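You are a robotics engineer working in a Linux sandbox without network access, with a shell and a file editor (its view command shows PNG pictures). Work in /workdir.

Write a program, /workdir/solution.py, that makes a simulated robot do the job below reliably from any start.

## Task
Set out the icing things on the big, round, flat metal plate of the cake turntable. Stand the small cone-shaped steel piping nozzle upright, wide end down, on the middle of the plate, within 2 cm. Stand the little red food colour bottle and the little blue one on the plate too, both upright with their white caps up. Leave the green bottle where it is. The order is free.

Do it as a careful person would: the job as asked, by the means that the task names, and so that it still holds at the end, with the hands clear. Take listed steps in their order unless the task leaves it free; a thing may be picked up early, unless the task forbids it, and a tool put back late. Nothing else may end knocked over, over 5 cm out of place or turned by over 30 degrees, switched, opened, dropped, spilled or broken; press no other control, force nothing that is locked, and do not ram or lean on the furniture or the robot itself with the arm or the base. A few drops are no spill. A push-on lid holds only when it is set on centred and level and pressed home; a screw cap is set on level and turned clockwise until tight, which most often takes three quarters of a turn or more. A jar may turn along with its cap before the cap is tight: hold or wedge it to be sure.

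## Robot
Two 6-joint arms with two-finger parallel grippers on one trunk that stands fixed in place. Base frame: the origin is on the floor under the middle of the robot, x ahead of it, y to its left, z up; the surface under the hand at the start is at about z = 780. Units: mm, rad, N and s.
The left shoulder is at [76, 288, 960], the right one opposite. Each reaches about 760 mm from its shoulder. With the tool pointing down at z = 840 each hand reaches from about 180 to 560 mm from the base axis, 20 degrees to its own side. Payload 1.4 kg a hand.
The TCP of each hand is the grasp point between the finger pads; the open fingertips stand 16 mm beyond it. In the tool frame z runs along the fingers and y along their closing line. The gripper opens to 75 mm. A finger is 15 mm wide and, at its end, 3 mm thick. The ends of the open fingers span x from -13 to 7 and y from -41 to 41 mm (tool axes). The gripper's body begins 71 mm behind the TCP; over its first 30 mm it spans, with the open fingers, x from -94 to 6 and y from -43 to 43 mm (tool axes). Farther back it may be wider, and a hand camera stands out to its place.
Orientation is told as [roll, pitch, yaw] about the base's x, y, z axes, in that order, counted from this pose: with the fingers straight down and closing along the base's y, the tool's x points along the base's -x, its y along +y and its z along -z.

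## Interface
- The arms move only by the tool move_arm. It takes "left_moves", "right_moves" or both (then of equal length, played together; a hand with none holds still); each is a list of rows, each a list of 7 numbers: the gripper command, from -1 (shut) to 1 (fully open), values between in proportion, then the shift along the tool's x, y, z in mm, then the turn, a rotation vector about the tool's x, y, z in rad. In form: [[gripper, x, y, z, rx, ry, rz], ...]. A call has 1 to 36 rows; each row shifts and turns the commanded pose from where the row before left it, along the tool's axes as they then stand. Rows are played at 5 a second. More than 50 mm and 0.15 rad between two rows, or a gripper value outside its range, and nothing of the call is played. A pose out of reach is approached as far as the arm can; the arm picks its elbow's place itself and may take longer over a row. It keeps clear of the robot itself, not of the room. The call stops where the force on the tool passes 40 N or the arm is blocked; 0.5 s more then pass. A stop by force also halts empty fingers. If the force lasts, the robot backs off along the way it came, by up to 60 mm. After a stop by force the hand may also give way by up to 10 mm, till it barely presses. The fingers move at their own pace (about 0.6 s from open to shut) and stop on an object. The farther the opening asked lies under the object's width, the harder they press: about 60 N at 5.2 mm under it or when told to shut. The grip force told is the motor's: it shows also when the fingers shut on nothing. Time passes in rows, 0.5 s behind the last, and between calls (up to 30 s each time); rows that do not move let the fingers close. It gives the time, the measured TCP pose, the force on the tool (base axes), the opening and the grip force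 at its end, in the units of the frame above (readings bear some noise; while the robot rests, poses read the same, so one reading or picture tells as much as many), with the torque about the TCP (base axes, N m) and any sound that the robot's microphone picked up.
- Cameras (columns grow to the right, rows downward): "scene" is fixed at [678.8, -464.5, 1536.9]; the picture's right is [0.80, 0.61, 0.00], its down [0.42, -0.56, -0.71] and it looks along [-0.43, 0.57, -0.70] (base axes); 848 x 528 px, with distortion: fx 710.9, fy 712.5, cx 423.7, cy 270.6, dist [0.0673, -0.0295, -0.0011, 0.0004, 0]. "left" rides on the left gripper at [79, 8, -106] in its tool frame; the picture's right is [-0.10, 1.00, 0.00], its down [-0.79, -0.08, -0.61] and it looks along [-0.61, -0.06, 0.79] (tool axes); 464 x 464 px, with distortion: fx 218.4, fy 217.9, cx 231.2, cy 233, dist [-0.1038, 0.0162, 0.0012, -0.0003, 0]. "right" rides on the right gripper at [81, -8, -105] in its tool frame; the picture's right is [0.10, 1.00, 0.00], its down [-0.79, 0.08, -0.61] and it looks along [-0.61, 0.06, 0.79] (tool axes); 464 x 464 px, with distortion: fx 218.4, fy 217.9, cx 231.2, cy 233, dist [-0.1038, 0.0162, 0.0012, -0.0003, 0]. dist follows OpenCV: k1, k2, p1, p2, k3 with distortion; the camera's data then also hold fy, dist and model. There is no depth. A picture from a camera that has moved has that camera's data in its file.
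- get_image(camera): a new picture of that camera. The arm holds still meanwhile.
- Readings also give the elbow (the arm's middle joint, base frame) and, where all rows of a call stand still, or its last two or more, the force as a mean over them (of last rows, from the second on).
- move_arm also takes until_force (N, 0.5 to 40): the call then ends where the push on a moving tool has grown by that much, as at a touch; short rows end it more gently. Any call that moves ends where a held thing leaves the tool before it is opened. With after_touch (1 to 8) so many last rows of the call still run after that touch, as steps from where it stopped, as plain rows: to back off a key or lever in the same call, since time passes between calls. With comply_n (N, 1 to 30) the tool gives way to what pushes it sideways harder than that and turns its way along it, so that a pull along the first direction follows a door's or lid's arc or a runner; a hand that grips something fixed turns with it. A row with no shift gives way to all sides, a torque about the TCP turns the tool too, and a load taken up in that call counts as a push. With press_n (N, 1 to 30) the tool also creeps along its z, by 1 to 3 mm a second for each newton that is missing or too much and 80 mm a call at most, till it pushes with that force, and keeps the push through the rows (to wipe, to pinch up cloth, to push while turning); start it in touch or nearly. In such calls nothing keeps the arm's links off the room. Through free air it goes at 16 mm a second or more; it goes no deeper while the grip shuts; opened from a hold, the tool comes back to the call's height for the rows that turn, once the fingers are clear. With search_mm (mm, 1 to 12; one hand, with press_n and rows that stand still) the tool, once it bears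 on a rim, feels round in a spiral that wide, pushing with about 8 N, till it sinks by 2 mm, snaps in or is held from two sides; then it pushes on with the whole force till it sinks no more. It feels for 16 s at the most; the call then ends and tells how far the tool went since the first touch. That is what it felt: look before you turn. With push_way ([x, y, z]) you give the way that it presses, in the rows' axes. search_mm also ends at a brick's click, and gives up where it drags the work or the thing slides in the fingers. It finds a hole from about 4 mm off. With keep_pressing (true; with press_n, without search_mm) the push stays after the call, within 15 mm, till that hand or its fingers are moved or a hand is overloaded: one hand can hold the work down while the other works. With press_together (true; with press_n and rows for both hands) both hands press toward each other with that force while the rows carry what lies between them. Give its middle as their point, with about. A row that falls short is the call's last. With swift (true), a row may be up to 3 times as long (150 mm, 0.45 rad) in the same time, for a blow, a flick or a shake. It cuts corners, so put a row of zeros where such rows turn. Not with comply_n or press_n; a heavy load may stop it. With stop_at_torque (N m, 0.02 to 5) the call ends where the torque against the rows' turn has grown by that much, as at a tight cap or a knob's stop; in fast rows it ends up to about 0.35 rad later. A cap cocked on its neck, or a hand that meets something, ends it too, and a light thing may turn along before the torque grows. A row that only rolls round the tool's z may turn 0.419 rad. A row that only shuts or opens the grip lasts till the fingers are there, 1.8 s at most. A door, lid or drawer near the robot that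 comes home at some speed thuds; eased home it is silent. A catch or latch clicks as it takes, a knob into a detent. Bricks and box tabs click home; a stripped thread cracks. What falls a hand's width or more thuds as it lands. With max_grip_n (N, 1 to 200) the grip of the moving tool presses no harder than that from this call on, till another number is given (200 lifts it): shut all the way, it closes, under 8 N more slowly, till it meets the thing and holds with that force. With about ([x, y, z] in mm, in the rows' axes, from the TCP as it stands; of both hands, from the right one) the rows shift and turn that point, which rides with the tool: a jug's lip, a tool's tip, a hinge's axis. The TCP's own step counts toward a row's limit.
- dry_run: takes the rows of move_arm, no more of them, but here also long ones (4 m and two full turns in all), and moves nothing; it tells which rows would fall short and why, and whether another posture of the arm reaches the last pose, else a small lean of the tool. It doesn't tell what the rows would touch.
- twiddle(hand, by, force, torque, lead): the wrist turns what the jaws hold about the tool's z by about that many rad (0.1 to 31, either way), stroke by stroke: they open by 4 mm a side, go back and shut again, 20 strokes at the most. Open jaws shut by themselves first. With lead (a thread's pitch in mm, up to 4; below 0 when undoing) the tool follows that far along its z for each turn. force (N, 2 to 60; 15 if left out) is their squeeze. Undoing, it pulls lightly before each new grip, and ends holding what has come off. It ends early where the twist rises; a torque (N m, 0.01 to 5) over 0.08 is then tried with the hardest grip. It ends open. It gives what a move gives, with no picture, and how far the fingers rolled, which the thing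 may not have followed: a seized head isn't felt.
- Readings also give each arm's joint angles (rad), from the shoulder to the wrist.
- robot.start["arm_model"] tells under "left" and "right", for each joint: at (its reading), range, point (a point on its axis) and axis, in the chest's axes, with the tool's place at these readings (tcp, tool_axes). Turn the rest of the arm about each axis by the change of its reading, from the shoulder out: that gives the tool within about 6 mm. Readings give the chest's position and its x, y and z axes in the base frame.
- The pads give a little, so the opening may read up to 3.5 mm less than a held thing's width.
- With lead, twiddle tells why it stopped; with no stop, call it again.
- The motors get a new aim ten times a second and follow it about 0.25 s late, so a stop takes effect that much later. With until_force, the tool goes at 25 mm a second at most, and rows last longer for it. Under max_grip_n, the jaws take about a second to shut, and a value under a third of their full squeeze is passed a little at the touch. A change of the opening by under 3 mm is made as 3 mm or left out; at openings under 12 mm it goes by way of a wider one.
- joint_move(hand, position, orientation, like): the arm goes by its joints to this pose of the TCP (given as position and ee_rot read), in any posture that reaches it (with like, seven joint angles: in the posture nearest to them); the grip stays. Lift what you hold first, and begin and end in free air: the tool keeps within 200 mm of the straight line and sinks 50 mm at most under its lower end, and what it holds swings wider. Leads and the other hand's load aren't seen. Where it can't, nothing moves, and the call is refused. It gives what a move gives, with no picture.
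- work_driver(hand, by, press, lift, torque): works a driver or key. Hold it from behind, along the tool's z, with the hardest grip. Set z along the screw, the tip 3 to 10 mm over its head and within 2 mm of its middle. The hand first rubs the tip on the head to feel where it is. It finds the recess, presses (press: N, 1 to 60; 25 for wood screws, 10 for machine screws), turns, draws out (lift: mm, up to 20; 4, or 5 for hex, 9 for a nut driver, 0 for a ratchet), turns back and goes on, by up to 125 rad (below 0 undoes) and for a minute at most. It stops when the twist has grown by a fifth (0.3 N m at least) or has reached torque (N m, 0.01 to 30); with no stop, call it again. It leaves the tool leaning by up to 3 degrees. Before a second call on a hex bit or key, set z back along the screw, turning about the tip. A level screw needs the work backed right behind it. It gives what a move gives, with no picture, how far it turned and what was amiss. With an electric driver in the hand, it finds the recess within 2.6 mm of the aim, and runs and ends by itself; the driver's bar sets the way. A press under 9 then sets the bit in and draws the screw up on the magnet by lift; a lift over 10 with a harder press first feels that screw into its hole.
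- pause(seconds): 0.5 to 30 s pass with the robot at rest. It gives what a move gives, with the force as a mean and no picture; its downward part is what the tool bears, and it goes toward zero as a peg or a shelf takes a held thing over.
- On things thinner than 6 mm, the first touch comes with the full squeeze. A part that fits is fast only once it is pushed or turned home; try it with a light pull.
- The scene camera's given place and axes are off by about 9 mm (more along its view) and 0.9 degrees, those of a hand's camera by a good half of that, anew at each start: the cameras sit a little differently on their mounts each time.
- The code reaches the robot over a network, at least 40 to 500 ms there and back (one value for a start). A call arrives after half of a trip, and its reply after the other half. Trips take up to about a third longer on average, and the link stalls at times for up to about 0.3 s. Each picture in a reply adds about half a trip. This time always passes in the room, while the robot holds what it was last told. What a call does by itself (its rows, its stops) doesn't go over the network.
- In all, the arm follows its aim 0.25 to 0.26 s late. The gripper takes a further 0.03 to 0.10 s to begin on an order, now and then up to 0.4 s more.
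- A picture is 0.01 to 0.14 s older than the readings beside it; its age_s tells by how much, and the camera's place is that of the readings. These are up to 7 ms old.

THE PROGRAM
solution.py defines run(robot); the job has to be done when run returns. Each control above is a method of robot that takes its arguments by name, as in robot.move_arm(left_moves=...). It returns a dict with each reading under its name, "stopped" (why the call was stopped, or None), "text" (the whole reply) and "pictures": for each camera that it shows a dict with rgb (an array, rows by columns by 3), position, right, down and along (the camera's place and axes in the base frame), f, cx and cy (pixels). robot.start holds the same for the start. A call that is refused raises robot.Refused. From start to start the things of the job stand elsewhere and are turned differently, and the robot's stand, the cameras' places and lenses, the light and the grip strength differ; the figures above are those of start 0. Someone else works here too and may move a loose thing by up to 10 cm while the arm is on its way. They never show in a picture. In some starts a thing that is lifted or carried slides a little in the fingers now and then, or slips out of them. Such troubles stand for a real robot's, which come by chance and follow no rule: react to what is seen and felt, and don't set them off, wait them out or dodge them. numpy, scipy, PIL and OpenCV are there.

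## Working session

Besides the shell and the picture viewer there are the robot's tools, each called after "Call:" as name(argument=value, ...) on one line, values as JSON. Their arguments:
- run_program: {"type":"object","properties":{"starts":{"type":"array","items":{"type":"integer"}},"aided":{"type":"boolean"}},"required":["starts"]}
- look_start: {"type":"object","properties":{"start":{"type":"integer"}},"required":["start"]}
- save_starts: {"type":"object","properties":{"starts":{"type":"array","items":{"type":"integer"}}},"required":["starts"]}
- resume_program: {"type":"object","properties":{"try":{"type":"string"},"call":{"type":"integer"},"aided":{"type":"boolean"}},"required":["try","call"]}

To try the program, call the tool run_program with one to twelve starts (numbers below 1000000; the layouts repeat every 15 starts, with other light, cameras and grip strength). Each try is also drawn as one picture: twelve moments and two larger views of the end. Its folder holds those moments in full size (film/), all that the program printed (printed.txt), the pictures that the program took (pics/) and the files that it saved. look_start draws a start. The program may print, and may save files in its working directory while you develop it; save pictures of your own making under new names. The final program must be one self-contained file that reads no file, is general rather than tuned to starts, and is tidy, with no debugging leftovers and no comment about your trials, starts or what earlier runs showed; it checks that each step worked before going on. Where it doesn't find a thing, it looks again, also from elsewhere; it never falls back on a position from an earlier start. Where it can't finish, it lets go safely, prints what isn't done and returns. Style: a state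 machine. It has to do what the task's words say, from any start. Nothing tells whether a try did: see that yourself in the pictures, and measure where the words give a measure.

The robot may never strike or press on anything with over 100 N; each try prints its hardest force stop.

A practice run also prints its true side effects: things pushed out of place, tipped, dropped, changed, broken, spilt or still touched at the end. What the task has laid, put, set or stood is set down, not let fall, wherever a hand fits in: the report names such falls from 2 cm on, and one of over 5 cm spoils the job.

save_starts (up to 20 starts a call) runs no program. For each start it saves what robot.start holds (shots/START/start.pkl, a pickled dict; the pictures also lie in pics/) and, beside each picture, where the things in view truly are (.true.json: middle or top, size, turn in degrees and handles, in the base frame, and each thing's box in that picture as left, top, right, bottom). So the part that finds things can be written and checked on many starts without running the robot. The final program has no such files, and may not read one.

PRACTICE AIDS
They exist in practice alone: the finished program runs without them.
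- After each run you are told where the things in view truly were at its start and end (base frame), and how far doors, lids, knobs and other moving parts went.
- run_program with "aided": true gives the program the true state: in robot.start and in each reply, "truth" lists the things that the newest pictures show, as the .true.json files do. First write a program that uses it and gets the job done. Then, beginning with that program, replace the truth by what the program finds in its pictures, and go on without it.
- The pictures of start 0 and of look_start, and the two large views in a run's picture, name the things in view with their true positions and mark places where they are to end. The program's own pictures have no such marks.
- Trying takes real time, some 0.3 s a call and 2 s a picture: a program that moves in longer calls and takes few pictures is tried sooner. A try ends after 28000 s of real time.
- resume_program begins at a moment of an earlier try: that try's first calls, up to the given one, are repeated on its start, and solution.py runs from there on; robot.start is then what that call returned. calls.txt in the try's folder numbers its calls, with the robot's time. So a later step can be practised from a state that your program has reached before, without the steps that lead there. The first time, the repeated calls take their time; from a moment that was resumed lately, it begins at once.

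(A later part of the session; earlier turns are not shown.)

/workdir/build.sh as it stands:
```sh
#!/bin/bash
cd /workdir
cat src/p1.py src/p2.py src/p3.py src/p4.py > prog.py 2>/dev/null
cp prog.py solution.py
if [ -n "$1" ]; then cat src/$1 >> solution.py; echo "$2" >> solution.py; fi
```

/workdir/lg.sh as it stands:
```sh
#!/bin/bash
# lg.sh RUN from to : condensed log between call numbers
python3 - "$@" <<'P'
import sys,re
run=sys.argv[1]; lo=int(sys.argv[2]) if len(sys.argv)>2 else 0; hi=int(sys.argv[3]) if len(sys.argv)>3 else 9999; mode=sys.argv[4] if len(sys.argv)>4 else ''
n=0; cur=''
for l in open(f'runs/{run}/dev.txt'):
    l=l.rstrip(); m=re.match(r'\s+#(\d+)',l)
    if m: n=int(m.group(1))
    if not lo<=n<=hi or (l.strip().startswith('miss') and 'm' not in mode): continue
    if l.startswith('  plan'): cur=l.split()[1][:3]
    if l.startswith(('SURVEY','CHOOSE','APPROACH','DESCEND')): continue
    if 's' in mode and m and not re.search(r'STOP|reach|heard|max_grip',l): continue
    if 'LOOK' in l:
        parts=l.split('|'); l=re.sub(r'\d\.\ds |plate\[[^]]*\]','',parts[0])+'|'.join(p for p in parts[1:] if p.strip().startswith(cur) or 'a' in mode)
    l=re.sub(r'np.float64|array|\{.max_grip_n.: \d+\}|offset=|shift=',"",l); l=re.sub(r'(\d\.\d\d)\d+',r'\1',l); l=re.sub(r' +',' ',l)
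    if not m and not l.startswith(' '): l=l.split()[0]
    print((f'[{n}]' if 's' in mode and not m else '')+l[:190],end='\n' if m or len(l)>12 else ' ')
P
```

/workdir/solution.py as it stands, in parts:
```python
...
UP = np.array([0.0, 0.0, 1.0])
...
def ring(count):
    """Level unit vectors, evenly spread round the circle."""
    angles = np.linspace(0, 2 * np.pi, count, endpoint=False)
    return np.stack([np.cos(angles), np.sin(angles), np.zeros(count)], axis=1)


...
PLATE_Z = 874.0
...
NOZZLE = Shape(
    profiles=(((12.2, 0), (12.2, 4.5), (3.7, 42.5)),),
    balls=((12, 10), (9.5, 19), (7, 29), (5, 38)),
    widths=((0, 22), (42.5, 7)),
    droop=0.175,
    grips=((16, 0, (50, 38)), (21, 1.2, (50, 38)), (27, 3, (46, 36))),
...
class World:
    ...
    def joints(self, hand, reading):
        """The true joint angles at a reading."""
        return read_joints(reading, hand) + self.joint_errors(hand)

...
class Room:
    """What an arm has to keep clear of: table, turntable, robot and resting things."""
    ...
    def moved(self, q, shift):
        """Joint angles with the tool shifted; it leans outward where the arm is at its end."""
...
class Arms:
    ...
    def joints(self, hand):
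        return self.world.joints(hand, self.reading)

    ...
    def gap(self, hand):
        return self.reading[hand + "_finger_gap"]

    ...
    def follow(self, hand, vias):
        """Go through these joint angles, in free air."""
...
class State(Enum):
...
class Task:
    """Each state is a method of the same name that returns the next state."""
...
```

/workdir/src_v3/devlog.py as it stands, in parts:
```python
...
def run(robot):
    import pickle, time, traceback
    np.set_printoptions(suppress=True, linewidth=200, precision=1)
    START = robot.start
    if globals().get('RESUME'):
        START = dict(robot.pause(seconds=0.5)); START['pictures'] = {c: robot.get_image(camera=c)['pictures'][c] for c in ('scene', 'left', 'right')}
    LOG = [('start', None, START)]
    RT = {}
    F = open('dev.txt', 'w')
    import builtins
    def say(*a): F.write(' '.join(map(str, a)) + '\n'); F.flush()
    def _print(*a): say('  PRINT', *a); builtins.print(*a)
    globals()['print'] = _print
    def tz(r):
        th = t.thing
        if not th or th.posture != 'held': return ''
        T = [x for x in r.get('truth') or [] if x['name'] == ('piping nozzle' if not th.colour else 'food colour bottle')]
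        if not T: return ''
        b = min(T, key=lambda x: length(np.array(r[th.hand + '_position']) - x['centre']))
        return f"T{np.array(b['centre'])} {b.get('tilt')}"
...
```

```bash
cd /workdir; ./lg.sh 038_start157 41 200 a | grep -v -E "^ #[0-9]+ t.*rows[1-5] " | cut -c1-190; grep -n "pip" runs/038_start157/dev.txt | tail -12 | cut -c1-250
```

```text
 #41 LOOK left [0.83, 0.82] pip+2 st [623.5 86.9 0. ]
 plan red bottle standing right h28 op56 pitch 0.80 spin 60 -> Place(([-58.9, -34. , 0. ]), yaw=(0.62))
 #42 t84 l rows23 g0.33 pos[ 281.7 406.2 1012.8] F[ 1.8 -1.9 0.1] gap49.8 gf0.0
 #43 t89 r rows20 g1.00 pos[536.2 -76.3 908.8] F[-4.9 -2.1 1.1] gap75.0 gf0.0
 #44 LOOK right [0.81, 0.7, 0.86, 0.91, 0.58] red+15 st [544.2 -53.1 0. ] | blu+13 st [657.5 -88.4 0. ] | pip+3 st [623. 86.9 0. ]
 #45 t92 r rows6 g0.49 pos[531.6 -69.4 851.1] F[-0.5 -0.9 2.7] gap56.0 gf0.1
 #46 LOOK right [0.79, 0.9, 0.83, 0.6] red+16 st [544.3 -53. 0. ] | blu+14 st [657.5 -88.2 0. ] | pip+4 st [622.9 87. 0. ]
ALIGN  #47 t94 r rows3 g0.49 pos[541.3 -54.7 834.2] F[-5.7 -3. 0.8] gap56.0 gf0.1
 #52 LOOK right [0.8, 0.84] red+17 st [544.5 -52.8 0. ] | blu+15 st [657.7 -88. 0. ]
GRASP  #53 t102 r rows2 g-1.00 pos[545.6 -43.7 820.4] F[-1.4 -1.4 0.6] gap24.9 gf16.8
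CARRY  #56 LOOK scene [0.79, 0.81, 0.87] red-17 he [ 14.2 27.2 -134.8] | gre+6 st [ 794.1 -154.7 0. ] | pip+5 st [623. 87.2 0. ]
 #57 t109 r rows16 g-1.00 pos[554.2 67.6 945.5] F[-7.3 -6.6 -3.3] gap24.9 gf16.5
SET_DOWN  #59 LOOK right [0.89, 0.87, 0.89] red+18 he [ 14.2 26.6 -134.2] | blu+16 st [657.8 -87.7 0. ]
RELEASE  #64 t117 r rows2 g0.49 pos[558.5 72. 918.5] F[-5.6 -3.9 -0.1] gap56.0 gf0.1
 #65 t119 r rows6 g0.49 pos[531.1 51.3 946.5] F[ 1.2 0.9 -0.2] gap56.0 gf0.2
 #66 LOOK right [0.76, 0.78, 0.89] red+2 st [564. 59.6 0. ] | blu+17 st [657.5 -88.2 0. ]
 plan blue bottle standing right h28 op56 pitch 0.90 spin 54 -> Place(([ -0., -68., 0.]), yaw=(0.83))
 #67 t125 r rows14 g0.49 pos[ 643. -112.4 910.9] F[ 2.8 0.9 -0.7] gap56.0 gf0.0
 #68 LOOK right [0.75, 0.87, 0.84, 0.92] red+3 st [562.8 58.9 0. ] | blu+18 st [656.8 -88.7 0. ] | gre+7 st [ 793. -155.8 0. ]
 #69 t130 r rows6 g0.49 pos[ 641.2 -109.7 847.7] F[-3.8 -1.8 1.3] gap56.0 gf0.1
 #70 LOOK right [0.72, 0.62, 0.88] blu+19 st [657.1 -88.5 0. ] | gre+8 st [ 793.3 -155.5 0. ]
ALIGN  #71 t133 r rows4 g0.49 pos[650.6 -91.1 832.6] F[-11.2 -2.1 0.8] gap56.0 gf0.0
 #76 LOOK right [0.86, 0.82, 0.88] blu+20 st [657.5 -88. 0. ] | gre+9 st [ 793.8 -154.8 0. ]
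GRASP  #77 t141 r rows2 g-1.00 pos[661.4 -77.3 827. ] F[ 0.7 -0.1 -0.7] gap24.9 gf16.8
CARRY  #80 LOOK scene [0.88, 0.79, 0.75, 0.76] red+4 st [563.3 60.2 0. ] | blu-20 he [ 22.9 25.5 -128. ] | gre+10 st [ 793.8 -154.7 0. ] | pip+1 st [691.2 39.1 0. ]
 #81 t148 r rows16 g-1.00 pos[618.5 32.2 965.4] F[7. 2.7 1.8] gap24.9 gf16.7
SET_DOWN  #83 LOOK right [0.75, 0.83, 0.86, 0.8] red+5 st [563.3 60.2 0. ] | blu+21 he [ 22.7 25.3 -128.1] | pip+2 st [691.3 39. 0. ]
RELEASE  #91 t160 r rows2 g0.49 pos[620.9 39. 923.7] F[-7.2 -3.4 -0.6] gap56.0 gf0.1
 #92 t162 r rows6 g0.49 pos[599.4 7.9 941.4] F[ 6.5 2.6 -0.4] gap56.0 gf0.1
 #94 LOOK right [0.8, 0.92, 0.73, 0.73] red+6 st [563.4 59.6 0. ] | blu+2 st [620.8 26.8 0. ] | pip+3 st [691.1 38.4 0. ]
CHECK  #95 t170 r rows26 g0.49 pos[ 297.5 -403.1 1015.3] F[-0.3 1.7 -1.2] gap56.0 gf0.1
 #96 t175 l rows19 g0.33 pos[571.8 156.2 963.4] F[-8.7 2.1 -2.1] gap49.8 gf0.0
 #97 LOOK left [0.82, 0.71, 0.86, 0.57, 0.68] red+2 st [563.1 59.2 0. ] | blu+2 st [620.6 26.6 0. ] | gre+11 st [ 793. -155.7 0. ] | pip+2 st [692.3 39.4 0. ]
FINISH  #98 t181 l rows19 g0.33 pos[ 283.1 405.7 1013. ] F[4.1 1. 2.5] gap49.8 gf0.2
 PRINT not done: the piping nozzle hasn't been stood in its place
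82:RELEASE piping nozzle
86:  #41 LOOK left 0.3s [0.83, 0.82] plate[617.   89.7] | pip+2 st [623.5  86.9   0. ]
87:SURVEY piping nozzle
88:CHOOSE piping nozzle
95:  #44 LOOK right 0.2s [0.81, 0.7, 0.86, 0.91, 0.58] plate[616.9  89.4] | red+15 st [544.2 -53.1   0. ] | blu+13 st [657.5 -88.4   0. ] | pip+3 st [623.   86.9   0. ]
99:  #46 LOOK right 0.2s [0.79, 0.9, 0.83, 0.6] plate[616.9  89.5] | red+16 st [544.3 -53.    0. ] | blu+14 st [657.5 -88.2   0. ] | pip+4 st [622.9  87.    0. ]
118:  #56 LOOK scene 0.1s [0.79, 0.81, 0.87] plate[617.   89.7] | red-17 he [  14.2   27.2 -134.8] | gre+6 st [ 794.1 -154.7    0. ] | pip+5 st [623.   87.2   0. ]
166:  #80 LOOK scene 0.5s [0.88, 0.79, 0.75, 0.76] plate[617.1  89.8] | red+4 st [563.3  60.2   0. ] | blu-20 he [  22.9   25.5 -128. ] | gre+10 st [ 793.8 -154.7    0. ] | pip+1 st [691.2  39.1   0. ]
172:  #83 LOOK right 0.2s [0.75, 0.83, 0.86, 0.8] plate[617.1  89.8] | red+5 st [563.3  60.2   0. ] | blu+21 he [  22.7   25.3 -128.1] | pip+2 st [691.3  39.    0. ]
192:  #94 LOOK right 0.1s [0.8, 0.92, 0.73, 0.73] plate[616.9  89.2] | red+6 st [563.4  59.6   0. ] | blu+2 st [620.8  26.8   0. ] | pip+3 st [691.1  38.4   0. ]
200:  #97 LOOK left 0.1s [0.82, 0.71, 0.86, 0.57, 0.68] plate[616.7  89.1] | red+2 st [563.1  59.2   0. ] | blu+2 st [620.6  26.6   0. ] | gre+11 st [ 793.  -155.7    0. ] | pip+2 st [692.3  39.4   0. ]
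206:  PRINT not done: the piping nozzle hasn't been stood in its place
```

View /workdir/runs/038_start157/film.png

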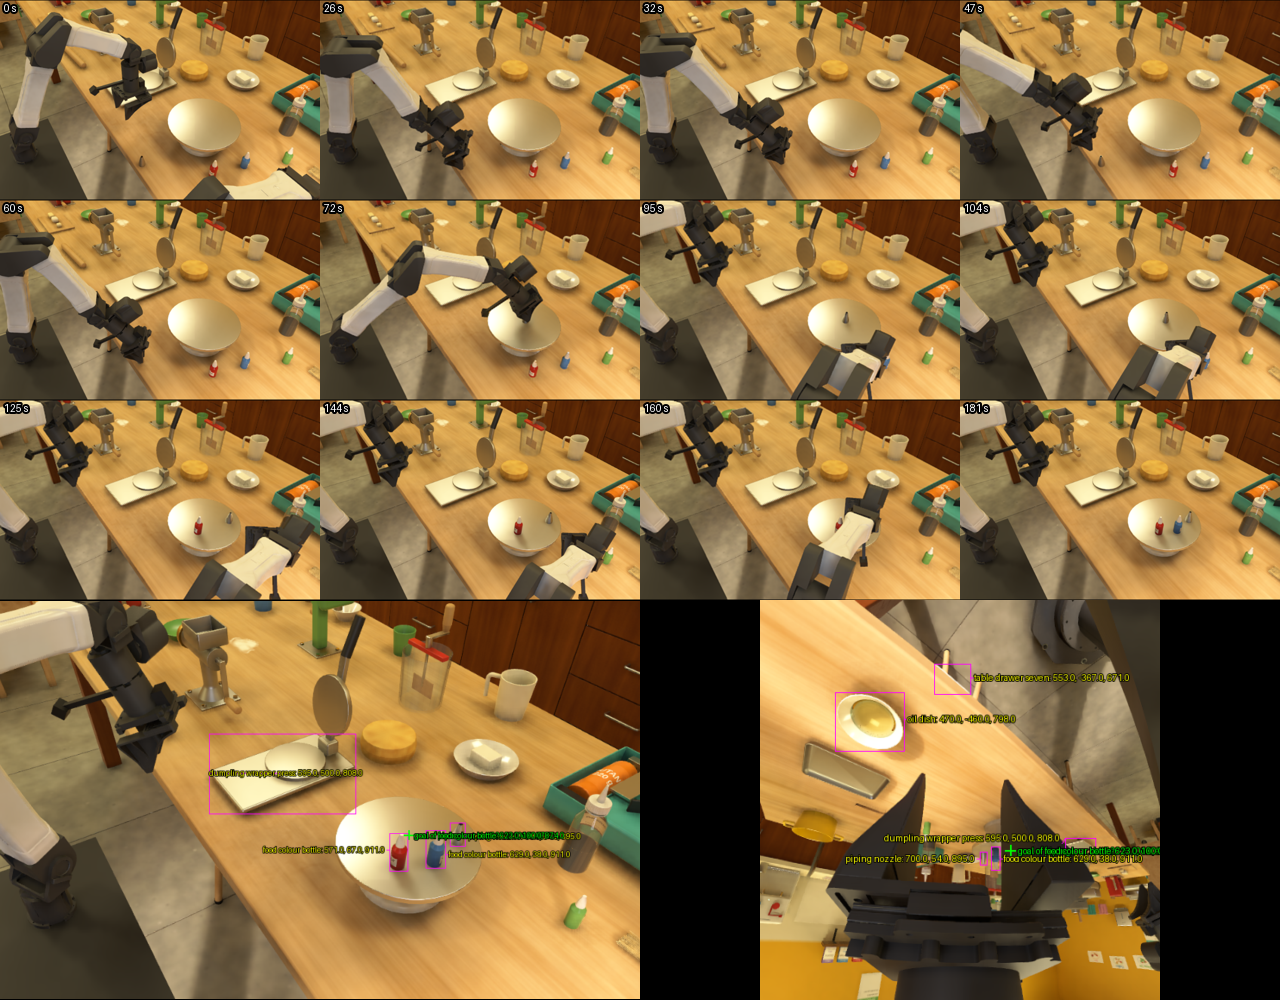

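```bash
cd /workdir; python3 - <<'E'
import glob,re
import numpy as np
for f in sorted(glob.glob('runs/*/dev.txt')):
    run=f.split('/')[1]
    if int(run[:3])<12: continue
    last={}; state=''; ev=[]; t=0; cur=''
    for l in open(f):
        if l[0]!=' ': state=l.strip()
        m=re.match(r'\s+#\d+ t(\d+)',l)
        if m: t=int(m.group(1))
        if state.startswith(('GRASP','PULL')): last.pop(state.split()[1][:3],None)
        if 'LOOK' in l:
            for n,s,x,y in re.findall(r'\| (pip|red|blu|gre)\+(\d+) st \[ *(-?[\d.]+) +(-?[\d.]+)',l):
                p=np.array([float(x),float(y)])
                if n in last and last[n][1]>1 and np.linalg.norm(p-last[n][0])>20: ev.append(f'{n} t{t} {state[:12]} {np.linalg.norm(p-last[n][0]):.0f}mm')
                last[n]=(p,int(s))
    if ev: print(run,ev)
E
ls runs/*/dev.txt | wc -l
```

```text
018_start33 ['pip t18 SURVEY pipin 56mm']
018_start35 ['pip t11 APPROACH pip 65mm']
019_start39 ['pip t25 SURVEY pipin 57mm']
019_start46 ['pip t44 RECOVER pipi 61mm']
020_start39 ['pip t26 SURVEY pipin 74mm']
020_start44 ['red t115 SURVEY pipin 210mm']
020_start45 ['pip t29 SURVEY pipin 91mm']
021_start34 ['pip t20 DESCEND pipi 73mm']
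022_start12 ['pip t21 DESCEND pipi 78mm']
022_start4 ['pip t33 DESCEND pipi 52mm']
022_start47 ['pip t137 RELEASE blue 68mm', 'gre t236 PULL piping  22mm', 'blu t297 CHECK piping 21mm']
023_start47 ['gre t57 APPROACH red 56mm']
023_start60 ['red t92 APPROACH blu 27mm']
024_start62 ['pip t170 CARRY blue b 50mm']
024_start64 ['pip t17 DESCEND pipi 71mm']
038_start153 ['pip t21 SURVEY pipin 62mm']
038_start157 ['pip t143 CARRY blue b 83mm']
038_start158 ['blu t96 APPROACH blu 28mm', 'gre t96 APPROACH blu 27mm', 'blu t129 SURVEY blue  30mm']
84
```

```bash
cd /workdir; cat > src/exp_force.py <<'E'

_run0 = run
def run(robot):
    import builtins
    init = Task.__init__; rec = []
    def __init__(t, r):
        init(t, r); w = t.world; t.wanted = [w.nozzle]; n = [int(abs(robot.start['pictures']['scene']['position'][0]) * 100) % 2]
        grasp, release, carry = t.grasp, t.release, t.carry
        def g():
            n[0] += 1; w.nozzle.shape = replace(NOZZLE, force=(7, 20)[n[0] % 2]); return grasp()
        def c():
            h = t.grip.hand; rec.append([w.nozzle.shape.force, 'slip'])
            if w.nozzle.floor == PLATE_Z:
                room, q = Room(w, h), t.arms.joints(h)
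                up = [room.moved(q, s) for s in (30 * UP, 60 * UP, *[60 * UP + 25 * d for d in ring(6)], 40 * UP)]
                t.arms.follow(h, [u for u in up if u is not None for _ in range(2)])
            g0 = t.arms.gap(h); s = carry()
            if s is State.SET_DOWN: rec[-1][1] = 'ok'
            return s
        def rel():
            s = release(); w.nozzle.dropped = len(rec) < 9; t.moves[w.nozzle] = 0; w.shunned.clear(); return s
        t.grasp, t.carry, t.release = g, c, rel
    Task.__init__ = __init__
    pr = builtins.print; builtins.print = lambda *a: pr(*a) if 'slid' in str(a) or 'Error' in str(a) or 'not done' in str(a) else None
    try: _run0(robot)
    finally: builtins.print = pr
    pr(' '.join(f'{f}{s}' for f, s in rec))
E
./build.sh devlog.py; cat src/exp_force.py >> solution.py; python3 -c "import ast;ast.parse(open('solution.py').read())"
```

```text
(no output)
```

Call:
run_program(starts=[135,154,157,4,112,46,69,137], aided=true)

```text
start 135: the program ran to its end; ended at 399 s after 223 calls; force stops 0; side effects: none; picture: runs/039_start135/film.png
truly, at the start (base frame, mm): piping nozzle middle [332.0, 170.0, 801.0], turned -122.0 degrees; cake turntable plate top top [488.0, 100.0, 874.0], turned 90.0 degrees; food colour bottle middle [334.0, -56.0, 817.0], turned 160.0 degrees; food colour bottle middle [571.0, -23.0, 817.0], turned 172.0 degrees; oil dish middle [420.0, -460.0, 798.0], turned 90.0 degrees; cake turntable plate middle [488.0, 100.0, 868.0], turned to -0.0 degrees (shut 0.0, open 360.0); small baking tin middle [640.0, -460.0, 787.0], turned 90.0 degrees; food colour bottle middle [668.0, -140.0, 817.0], turned 90.0 degrees; cake turntable middle [488.0, 100.0, 820.0], turned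 -90.0 degrees; pastry brush middle [800.0, -300.0, 785.0], turned 90.0 degrees
truly, at the end (base frame, mm): piping nozzle middle [490.0, 99.0, 895.0], turned -84.0 degrees; cake turntable plate top top [488.0, 100.0, 874.0], turned 99.0 degrees; food colour bottle middle [334.0, -56.0, 817.0], turned 160.0 degrees; food colour bottle middle [571.0, -23.0, 817.0], turned 172.0 degrees; oil dish middle [420.0, -460.0, 798.0], turned 90.0 degrees; dumpling wrapper press middle [545.0, 500.0, 808.0], turned -90.0 degrees; cake turntable plate middle [488.0, 100.0, 868.0], turned to 9.4 degrees (shut 0.0, open 360.0); cake turntable middle [488.0, 100.0, 820.0], turned -90.0 degrees; small baking tin middle [640.0, -460.0, 787.0], turned 90.0 degrees
truly, parts that move: cake turntable plate turns from 0 (shut) to 360 (open) degrees: -0 at the start, -0.7 to 9.4 on the way, 9.4 at the end; table drawer eight slides from 0 (shut) to 270 (open) mm: 0 at the start, 0 to 0 on the way, 0 at the end; table drawer seven slides from 0 (shut) to 270 (open) mm: 0 at the start, 0 to 0 on the way, 0 at the end
20ok 7ok 20ok 7ok 20ok 7ok 20ok 7ok 20ok

start 154: the program ran to its end; ended at 330 s after 214 calls; force stops 0; side effects: none; picture: runs/039_start154/film.png
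truly, at the start (base frame, mm): piping nozzle middle [333.0, 144.0, 801.0], turned -73.0 degrees; cake turntable plate top top [470.0, 232.0, 874.0], turned 90.0 degrees; food colour bottle middle [342.0, 216.0, 817.0], turned 110.0 degrees; food colour bottle middle [554.0, -6.0, 817.0], turned -51.0 degrees; oil dish middle [370.0, -410.0, 798.0], turned 90.0 degrees; small baking tin middle [590.0, -410.0, 787.0], turned 90.0 degrees; cake turntable plate middle [470.0, 232.0, 868.0], turned to -0.0 degrees (shut 0.0, open 360.0); cake turntable middle [470.0, 232.0, 820.0], turned -90.0 degrees; pastry brush middle [750.0, -250.0, 785.0], turned 90.0 degrees; food colour bottle middle [650.0, -8.0, 817.0], turned 90.0 degrees; dumpling wrapper press middle [495.0, 550.0, 808.0], turned -90.0 degrees
truly, at the end (base frame, mm): piping nozzle middle [472.0, 230.0, 895.0], turned -13.0 degrees; cake turntable plate top top [470.0, 232.0, 874.0], turned 91.0 degrees; food colour bottle middle [342.0, 216.0, 817.0], turned 110.0 degrees; food colour bottle middle [554.0, -6.0, 817.0], turned -51.0 degrees; oil dish middle [370.0, -410.0, 798.0], turned 90.0 degrees; cake turntable plate middle [470.0, 232.0, 868.0], turned to 0.6 degrees (shut 0.0, open 360.0); cake turntable middle [470.0, 232.0, 820.0], turned -90.0 degrees; dumpling wrapper press middle [495.0, 550.0, 808.0], turned -90.0 degrees; small baking tin middle [590.0, -410.0, 787.0], turned 90.0 degrees; dumpling wrapper press lever middle [641.0, 550.0, 948.0], turned to 100.0 degrees (shut 0.0, open 100.0)
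truly, parts that move: cake turntable plate turns from 0 (shut) to 360 (open) degrees: -0 at the start, -0 to 1.2 on the way, 0.6 at the end; dumpling wrapper press lever turns from 0 (shut) to 100 (open) degrees: 100 at the start, 100 to 100 on the way, 100 at the end
the piping nozzle has slid in the fingers
7ok 20slip 7ok 20ok 7ok 20ok 7ok 20ok 7ok

start 157: the program ran to its end; ended at 353 s after 247 calls; force stops 0; side effects: none; picture: runs/039_start157/film.png
truly, at the start (base frame, mm): piping nozzle middle [375.0, 120.0, 801.0], turned 51.0 degrees; cake turntable plate top top [623.0, 100.0, 874.0], turned 90.0 degrees; food colour bottle middle [553.0, -43.0, 817.0], turned -110.0 degrees; food colour bottle middle [666.0, -76.0, 817.0], turned 76.0 degrees; oil dish middle [470.0, -460.0, 798.0], turned 90.0 degrees; cake turntable plate middle [623.0, 100.0, 868.0], turned to -0.0 degrees (shut 0.0, open 360.0); dumpling wrapper press middle [595.0, 500.0, 808.0], turned -90.0 degrees; cake turntable middle [623.0, 100.0, 820.0], turned -90.0 degrees; small baking tin middle [690.0, -460.0, 787.0], turned 90.0 degrees; dumpling wrapper press lever middle [741.0, 500.0, 948.0], turned to 100.0 degrees (shut 0.0, open 100.0); food colour bottle middle [803.0, -140.0, 817.0], turned 90.0 degrees
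truly, at the end (base frame, mm): piping nozzle middle [628.0, 98.0, 895.0], turned 91.0 degrees; cake turntable plate top top [623.0, 100.0, 874.0], turned 69.0 degrees; food colour bottle middle [553.0, -43.0, 817.0], turned -110.0 degrees; food colour bottle middle [666.0, -76.0, 817.0], turned 76.0 degrees; oil dish middle [470.0, -460.0, 798.0], turned 90.0 degrees; dumpling wrapper press middle [595.0, 500.0, 808.0], turned -90.0 degrees; table drawer seven middle [553.0, -367.0, 671.0], slid to 0.0 (shut 0.0, open 270.0)
truly, parts that move: cake turntable plate turns from 0 (shut) to 360 (open) degrees: -0 at the start, -23.6 to -0 on the way, -20.6 at the end; dumpling wrapper press lever turns from 0 (shut) to 100 (open) degrees: 100 at the start, 100 to 100 on the way, 100 at the end; table drawer eight slides from 0 (shut) to 270 (open) mm: 0 at the start, 0 to 0 on the way, 0 at the end; table drawer seven slides from 0 (shut) to 270 (open) mm: 0 at the start, 0 to 0 on the way, 0 at the end; table drawer nine slides from 0 (shut) to 270 (open) mm: 0 at the start, 0 to 0 on the way, 0 at the end
20ok 7ok 20ok 7ok 20ok 7ok 20ok 7ok 20ok

start 4: the program ran to its end; ended at 333 s after 202 calls; force stops 0; side effects: none; picture: runs/039_start4/film.png
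truly, at the start (base frame, mm): piping nozzle middle [333.0, 144.0, 801.0], turned -73.0 degrees; cake turntable plate top top [470.0, 232.0, 874.0], turned 90.0 degrees; food colour bottle middle [342.0, 216.0, 817.0], turned 110.0 degrees; food colour bottle middle [554.0, -6.0, 817.0], turned -51.0 degrees; oil dish middle [370.0, -410.0, 798.0], turned 90.0 degrees; small baking tin middle [590.0, -410.0, 787.0], turned 90.0 degrees; cake turntable plate middle [470.0, 232.0, 868.0], turned to -0.0 degrees (shut 0.0, open 360.0); cake turntable middle [470.0, 232.0, 820.0], turned -90.0 degrees; pastry brush middle [750.0, -250.0, 785.0], turned 90.0 degrees; food colour bottle middle [650.0, -8.0, 817.0], turned 90.0 degrees; dumpling wrapper press middle [495.0, 550.0, 808.0], turned -90.0 degrees
truly, at the end (base frame, mm): piping nozzle middle [471.0, 231.0, 895.0], turned 108.0 degrees; cake turntable plate top top [470.0, 232.0, 874.0], turned 88.0 degrees; food colour bottle middle [342.0, 216.0, 817.0], turned 110.0 degrees; food colour bottle middle [554.0, -6.0, 817.0], turned -51.0 degrees; oil dish middle [370.0, -410.0, 798.0], turned 90.0 degrees; cake turntable plate middle [470.0, 232.0, 868.0], turned to -1.9 degrees (shut 0.0, open 360.0); cake turntable middle [470.0, 232.0, 820.0], turned -90.0 degrees; dumpling wrapper press middle [495.0, 550.0, 808.0], turned -90.0 degrees; small baking tin middle [590.0, -410.0, 787.0], turned 90.0 degrees; dumpling wrapper press lever middle [641.0, 550.0, 948.0], turned to 100.0 degrees (shut 0.0, open 100.0)
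truly, parts that move: cake turntable plate turns from 0 (shut) to 360 (open) degrees: -0 at the start, -2.2 to 0.5 on the way, -1.9 at the end; dumpling wrapper press lever turns from 0 (shut) to 100 (open) degrees: 100 at the start, 100 to 100 on the way, 100 at the end
the piping nozzle has slid in the fingers
20ok 7ok 20slip 20ok 7ok 20ok 7ok 20ok 7ok

start 112: the program ran to its end; ended at 221 s after 80 calls; force stops 0; side effects: piping nozzle tipped; piping nozzle on the floor; piping nozzle was dropped, not set down; picture: runs/039_start112/film.png
truly, at the start (base frame, mm): piping nozzle middle [375.0, 120.0, 801.0], turned 51.0 degrees; cake turntable plate top top [623.0, 100.0, 874.0], turned 90.0 degrees; food colour bottle middle [553.0, -43.0, 817.0], turned -110.0 degrees; food colour bottle middle [666.0, -76.0, 817.0], turned 76.0 degrees; oil dish middle [470.0, -460.0, 798.0], turned 90.0 degrees; small baking tin middle [690.0, -460.0, 787.0], turned 90.0 degrees; table drawer eight middle [553.0, 40.0, 671.0], slid to 0.0 (shut 0.0, open 270.0); dumpling wrapper press middle [595.0, 500.0, 808.0], turned -90.0 degrees; food colour bottle middle [803.0, -140.0, 817.0], turned 90.0 degrees
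truly, at the end (base frame, mm): piping nozzle middle [524.0, 67.0, 7.0], turned 101.0 degrees; cake turntable plate top top [623.0, 100.0, 874.0], turned 90.0 degrees; food colour bottle middle [553.0, -43.0, 817.0], turned -110.0 degrees; food colour bottle middle [666.0, -76.0, 817.0], turned 76.0 degrees; oil dish middle [470.0, -460.0, 798.0], turned 90.0 degrees; dumpling wrapper press middle [595.0, 500.0, 808.0], turned -90.0 degrees; table drawer seven middle [553.0, -367.0, 671.0], slid to 0.0 (shut 0.0, open 270.0)
truly, parts that move: table drawer eight slides from 0 (shut) to 270 (open) mm: 0 at the start, 0 to 0 on the way, 0 at the end; cake turntable plate turns from 0 (shut) to 360 (open) degrees: -0 at the start, -0 to -0 on the way, -0 at the end; table drawer nine slides from 0 (shut) to 270 (open) mm: 0 at the start, 0 to 0 on the way, 0 at the end; table drawer seven slides from 0 (shut) to 270 (open) mm: 0 at the start, 0 to 0 on the way, 0 at the end; dumpling wrapper press lever turns from 0 (shut) to 100 (open) degrees: 100 at the start, 100 to 100 on the way, 100 at the end; rice cake extruder crank turns from 0 (shut) to 360 (open) degrees: 0 at the start, 0 to 0 on the way, 0 at the end
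not done: the piping nozzle hasn't been stood in its place

start 46: the program ran to its end; ended at 375 s after 265 calls; force stops 0; side effects: none; picture: runs/039_start46/film.png
truly, at the start (base frame, mm): piping nozzle middle [410.0, 34.0, 801.0], turned -93.0 degrees; cake turntable plate top top [520.0, -4.0, 874.0], turned 90.0 degrees; food colour bottle middle [428.0, -283.0, 817.0], turned -106.0 degrees; food colour bottle middle [640.0, -187.0, 817.0], turned -83.0 degrees; cake turntable plate middle [520.0, -4.0, 868.0], turned to -0.0 degrees (shut 0.0, open 360.0); dumpling wrapper press middle [545.0, 450.0, 808.0], turned -90.0 degrees; cake turntable middle [520.0, -4.0, 820.0], turned -90.0 degrees; dumpling wrapper press lever middle [691.0, 450.0, 948.0], turned to 100.0 degrees (shut 0.0, open 100.0)
truly, at the end (base frame, mm): piping nozzle middle [524.0, -1.0, 895.0], turned 42.0 degrees; cake turntable plate top top [520.0, -4.0, 874.0], turned 115.0 degrees; food colour bottle middle [428.0, -283.0, 817.0], turned -106.0 degrees; food colour bottle middle [640.0, -187.0, 817.0], turned -83.0 degrees; oil dish middle [420.0, -510.0, 798.0], turned 90.0 degrees; dumpling wrapper press middle [545.0, 450.0, 808.0], turned -90.0 degrees; dumpling wrapper press lever middle [691.0, 450.0, 948.0], turned to 100.0 degrees (shut 0.0, open 100.0); small baking tin middle [640.0, -510.0, 787.0], turned 90.0 degrees
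truly, parts that move: cake turntable plate turns from 0 (shut) to 360 (open) degrees: -0 at the start, -0 to 25 on the way, 25 at the end; dumpling wrapper press lever turns from 0 (shut) to 100 (open) degrees: 100 at the start, 100 to 100 on the way, 100 at the end
20ok 7ok 20ok 7ok 20ok 7ok 20ok 7ok 20ok

start 69: the program ran to its end; ended at 388 s after 247 calls; force stops 0; side effects: piping nozzle tipped; picture: runs/039_start69/film.png
truly, at the start (base frame, mm): piping nozzle middle [367.0, 219.0, 801.0], turned 114.0 degrees; cake turntable plate top top [488.0, 150.0, 874.0], turned 90.0 degrees; food colour bottle middle [357.0, -109.0, 817.0], turned -117.0 degrees; food colour bottle middle [453.0, -46.0, 817.0], turned -151.0 degrees; oil dish middle [420.0, -410.0, 798.0], turned 90.0 degrees; small baking tin middle [640.0, -410.0, 787.0], turned 90.0 degrees; food colour bottle middle [668.0, -90.0, 817.0], turned 90.0 degrees; dumpling wrapper press middle [545.0, 550.0, 808.0], turned -90.0 degrees; pastry brush middle [800.0, -250.0, 785.0], turned 90.0 degrees
truly, at the end (base frame, mm): piping nozzle middle [541.0, 161.0, 881.0], turned 171.0 degrees; cake turntable plate top top [488.0, 150.0, 874.0], turned 43.0 degrees; food colour bottle middle [357.0, -109.0, 817.0], turned -117.0 degrees; food colour bottle middle [453.0, -46.0, 817.0], turned -151.0 degrees; oil dish middle [420.0, -410.0, 798.0], turned 90.0 degrees; cake turntable plate middle [488.0, 150.0, 868.0], turned to -46.7 degrees (shut 0.0, open 360.0); dumpling wrapper press middle [545.0, 550.0, 808.0], turned -90.0 degrees; cake turntable middle [488.0, 150.0, 820.0], turned -90.0 degrees; small baking tin middle [640.0, -410.0, 787.0], turned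 90.0 degrees
truly, parts that move: cake turntable plate turns from 0 (shut) to 360 (open) degrees: -0 at the start, -46.7 to 3 on the way, -46.7 at the end; dumpling wrapper press lever turns from 0 (shut) to 100 (open) degrees: 100 at the start, 100 to 100 on the way, 100 at the end
the piping nozzle has slid in the fingers
not done: the piping nozzle hasn't been stood in its place
20ok 7ok 20ok 7ok 20ok 7ok 20ok 7slip 7slip

start 137: the program ran to its end; ended at 340 s after 220 calls; force stops 0; side effects: none; picture: runs/039_start137/film.png
truly, at the start (base frame, mm): piping nozzle middle [292.0, 110.0, 801.0], turned -44.0 degrees; cake turntable plate top top [470.0, 53.0, 874.0], turned 90.0 degrees; food colour bottle middle [356.0, -90.0, 817.0], turned 143.0 degrees; food colour bottle middle [420.0, -188.0, 817.0], turned -165.0 degrees; cake turntable plate middle [470.0, 53.0, 868.0], turned to -0.0 degrees (shut 0.0, open 360.0); cake turntable middle [470.0, 53.0, 820.0], turned -90.0 degrees; dumpling wrapper press middle [495.0, 500.0, 808.0], turned -90.0 degrees; dumpling wrapper press lever middle [641.0, 500.0, 948.0], turned to 100.0 degrees (shut 0.0, open 100.0); oil dish middle [370.0, -460.0, 798.0], turned 90.0 degrees
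truly, at the end (base frame, mm): piping nozzle middle [470.0, 51.0, 895.0], turned 84.0 degrees; cake turntable plate top top [470.0, 53.0, 874.0], turned 90.0 degrees; food colour bottle middle [356.0, -90.0, 817.0], turned 143.0 degrees; food colour bottle middle [420.0, -188.0, 817.0], turned -165.0 degrees; oil dish middle [370.0, -460.0, 798.0], turned 90.0 degrees; dumpling wrapper press middle [495.0, 500.0, 808.0], turned -90.0 degrees; dumpling wrapper press lever middle [641.0, 500.0, 948.0], turned to 100.0 degrees (shut 0.0, open 100.0); small baking tin middle [590.0, -460.0, 787.0], turned 90.0 degrees; cake turntable plate middle [470.0, 53.0, 868.0], turned to -0.1 degrees (shut 0.0, open 360.0); cake turntable middle [470.0, 53.0, 820.0], turned -90.0 degrees
truly, parts that move: cake turntable plate turns from 0 (shut) to 360 (open) degrees: -0 at the start, -3 to -0 on the way, -0.1 at the end; dumpling wrapper press lever turns from 0 (shut) to 100 (open) degrees: 100 at the start, 100 to 100 on the way, 100 at the end; table drawer eight slides from 0 (shut) to 270 (open) mm: 0 at the start, 0 to 0 on the way, 0 at the end
20ok 7ok 20ok 7ok 20ok 7slip 20ok 7ok 20ok
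```

```bash
cd /workdir; ./build.sh; ./lg.sh 039_start112 0 22 | cut -c1-210; grep -n -E "PRINT|plan|STOP" runs/039_start69/dev.txt | tail -22 | cut -c1-200
```

```text
 #0 LOOK scene [0.88, 0.68, 0.74, 0.81, 0.79] red+1 st [545.5 -55.7 0. ] err[ -7.5 -12.7 0. ] tilt0 | blu+1 st [657.6 -90. 0. ] err[ -8.4 -14. 0. ] tilt0 | gre+1 st [ 795.1 -154.4 0. ] err[ 
 #0 LOOK left [0.97, 0.77, 0.61, 0.91] red+2 st [546.4 -57.3 0. ] err[ -6.6 -14.3 0. ] tilt0 | pip+2 st [366.4 107.2 0. ] err[ -8.6 -12.8 0.2] tilt0
 #0 LOOK right [0.98, 0.79, 0.76] red+3 st [545.2 -54.8 0. ] err[ -7.8 -11.8 0. ] tilt0
 plan piping nozzle standing left h16 op50 pitch 0.70 spin 318 -> Place(([0., 0., 0.]), yaw=(5.86))
 #1 t11 r rows11 g1.00 pos[ 293.1 -396.5 1009.3] F[ 2.2 -0.3 0.5] gap74.9 gf0.0
 #2 t15 l rows18 g1.00 pos[343.8 129.7 898.6] F[ 4. -1.2 0.7] gap74.9 gf0.1
 #3 LOOK left [0.88, 0.69, 0.65, 0.92, 0.93] err[ -5. -11.6] pip+3 st [369.9 112.4 0. ] err[-5.1 -7.6 0.2] tilt0
 #4 t17 l rows6 g0.33 pos[351.5 139.9 836.3] F[-0.7 -1.6 3.2] gap50.2 gf0.2
 #5 t18 l rows1 g0.33 pos[353.4 137.1 837.8] F[-3. 3.1 -0.7] gap50.2 gf0.0
 #6 LOOK left [0.65, 0.63, 0.75, 0.75, 0.89] err[ -5. -11.3] pip+4 st [370.1 112.7 0. ] err[-4.9 -7.3 0.2] tilt0
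ALIGN  #7 t20 l rows3 g0.33 pos[366.4 125. 819.2] F[-4.9 3.8 2.9] gap50.2 gf0.0
 #8 t21 l rows1 g0.33 pos[363.7 126.7 817.4] F[-2.5 0.6 -0.6] gap50.2 gf0.1
 #9 t22 l rows3 g0.33 pos[375.9 117.4 803.8] F[-2.1 1.2 1.5] gap50.2 gf0.1
 #10 t23 l rows1 g0.33 pos[375. 116.3 804.2] F[ 1.5 -0.5 -2.7] gap50.2 gf0.1
 #11 t24 l rows1 g0.33 pos[374.9 117. 805.9] F[ 4.8 -2.5 -2.7] gap50.2 gf0.0
 #12 t24 l rows1 g0.33 pos[372.6 118.6 802.6] F[-0.4 -0.7 2.6] gap50.2 gf0.0
 #13 t25 l rows1 g0.33 pos[374.3 118.8 803.9] F[-1.9 -0.1 -0.2] gap50.2 gf0.1
 #14 LOOK left [0.64, 0.47, 0.76, 0.84] err[ -4.5 -11.7] pip+5 st [370.4 112.3 0. ] err[-4.6 -7.7 0.2] tilt0
GRASP  #15 t29 l rows2 g-1.00 pos[376.5 117.7 805.3] F[ 0.8 -0.1 0.6] gap16.8 gf16.1
 #16 t31 l rows2 g-1.00 pos[377.7 117. 821.3] F[-0.6 -0.7 -0.3] gap0.0 gf0.0 STOP stopped in row 2 (left hand): the held thing left the tool; the commanded pose is now the measured one ['hea
 PRINT GRASP: stopped in row 2 (left hand): the held thing left the tool; the commanded pose is now the measured one
RECOVER  #17 t32 l rows1 g-1.00 pos[377.7 117. 821.3] F[-0.3 0.6 0.4] gap0.0 gf0.1 T[524. 67. 7.] 100
 PRINT the piping nozzle has slipped out of the fingers
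 #18 t33 l rows2 g0.33 pos[377.7 117.1 821.3] F[-0.5 0.4 0. ] gap50.2 gf0.0
 #19 LOOK left [0.79, 0.7, 0.77] err[ -4.5 -11.7] pip-0 None
 #20 LOOK scene [0.91, 0.69, 0.75, 0.82] err[ -4.2 -11.6] pip-0 None
 #21 t40 l rows11 g0.33 pos[319.2 133.9 922.7] F[-1.5 1.8 -3. ] gap50.2 gf0.1
 #22 LOOK left [0.83, 0.66] err[ -4.3 -11.2] pip-0 None
6:  plan piping nozzle standing left h16 op50 pitch -0.60 spin 108 -> Place(offset=array([0., 0., 0.]), yaw=np.float64(1.4660765716752369))
50:  plan piping nozzle standing left h16 op50 pitch 0.30 spin 342 -> Place(offset=array([0., 0., 0.]), yaw=np.float64(5.8643062867009474))
100:  plan piping nozzle standing left h16 op50 pitch 0.30 spin 342 -> Place(offset=array([0., 0., 0.]), yaw=np.float64(5.8643062867009474))
152:  plan piping nozzle standing left h16 op50 pitch 0.30 spin 342 -> Place(offset=array([0., 0., 0.]), yaw=np.float64(5.8643062867009474))
204:  plan piping nozzle standing left h16 op50 pitch 0.30 spin 342 -> Place(offset=array([0., 0., 0.]), yaw=np.float64(5.8643062867009474))
252:  plan piping nozzle standing left h16 op50 pitch 0.30 spin 342 -> Place(offset=array([0., 0., 0.]), yaw=np.float64(5.8643062867009474))
304:  plan piping nozzle standing left h16 op50 pitch 0.30 spin 342 -> Place(offset=array([0., 0., 0.]), yaw=np.float64(5.8643062867009474))
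354:  plan piping nozzle standing left h16 op50 pitch 0.30 spin 342 -> Place(offset=array([0., 0., 0.]), yaw=np.float64(5.8643062867009474))
383:  #193 t269 l rows22 g-1.00  pos[454.7 149.6 961.4] F[ 1.6 -1.8  0.9] gap9.2 gf0.0 STOP stopped in row 15 (left hand): the held thing left the tool; the commanded pose is now the measured one   T[
385:  PRINT CARRY: stopped in row 15 (left hand): the held thing left the tool; the commanded pose is now the measured one
388:  PRINT the piping nozzle has slid in the fingers
397:  PRINT the piping nozzle has slipped out of the fingers
403:  plan piping nozzle lying left h14 op75.0 pitch 0.10 spin 0 -> Pull(shift=array([0., 0., 0.]), turn=np.float64(0.5235987755982988))
449:  plan piping nozzle lying left h20 op50 pitch -0.60 spin 0 -> Place(offset=array([0., 0., 0.]), yaw=np.float64(5.8643062867009474))
471:  #237 t348 l rows2 g-1.00 {'max_grip_n': 20} pos[521.7 206.4 896.8] F[0.3 0.1 0. ] gap0.0 gf22.7 STOP stopped in row 1 (left hand): the held thing left the tool; the commanded pose is now the mea
472:  PRINT GRASP: missed the piping nozzle
495:  PRINT not done: the piping nozzle hasn't been stood in its place
```

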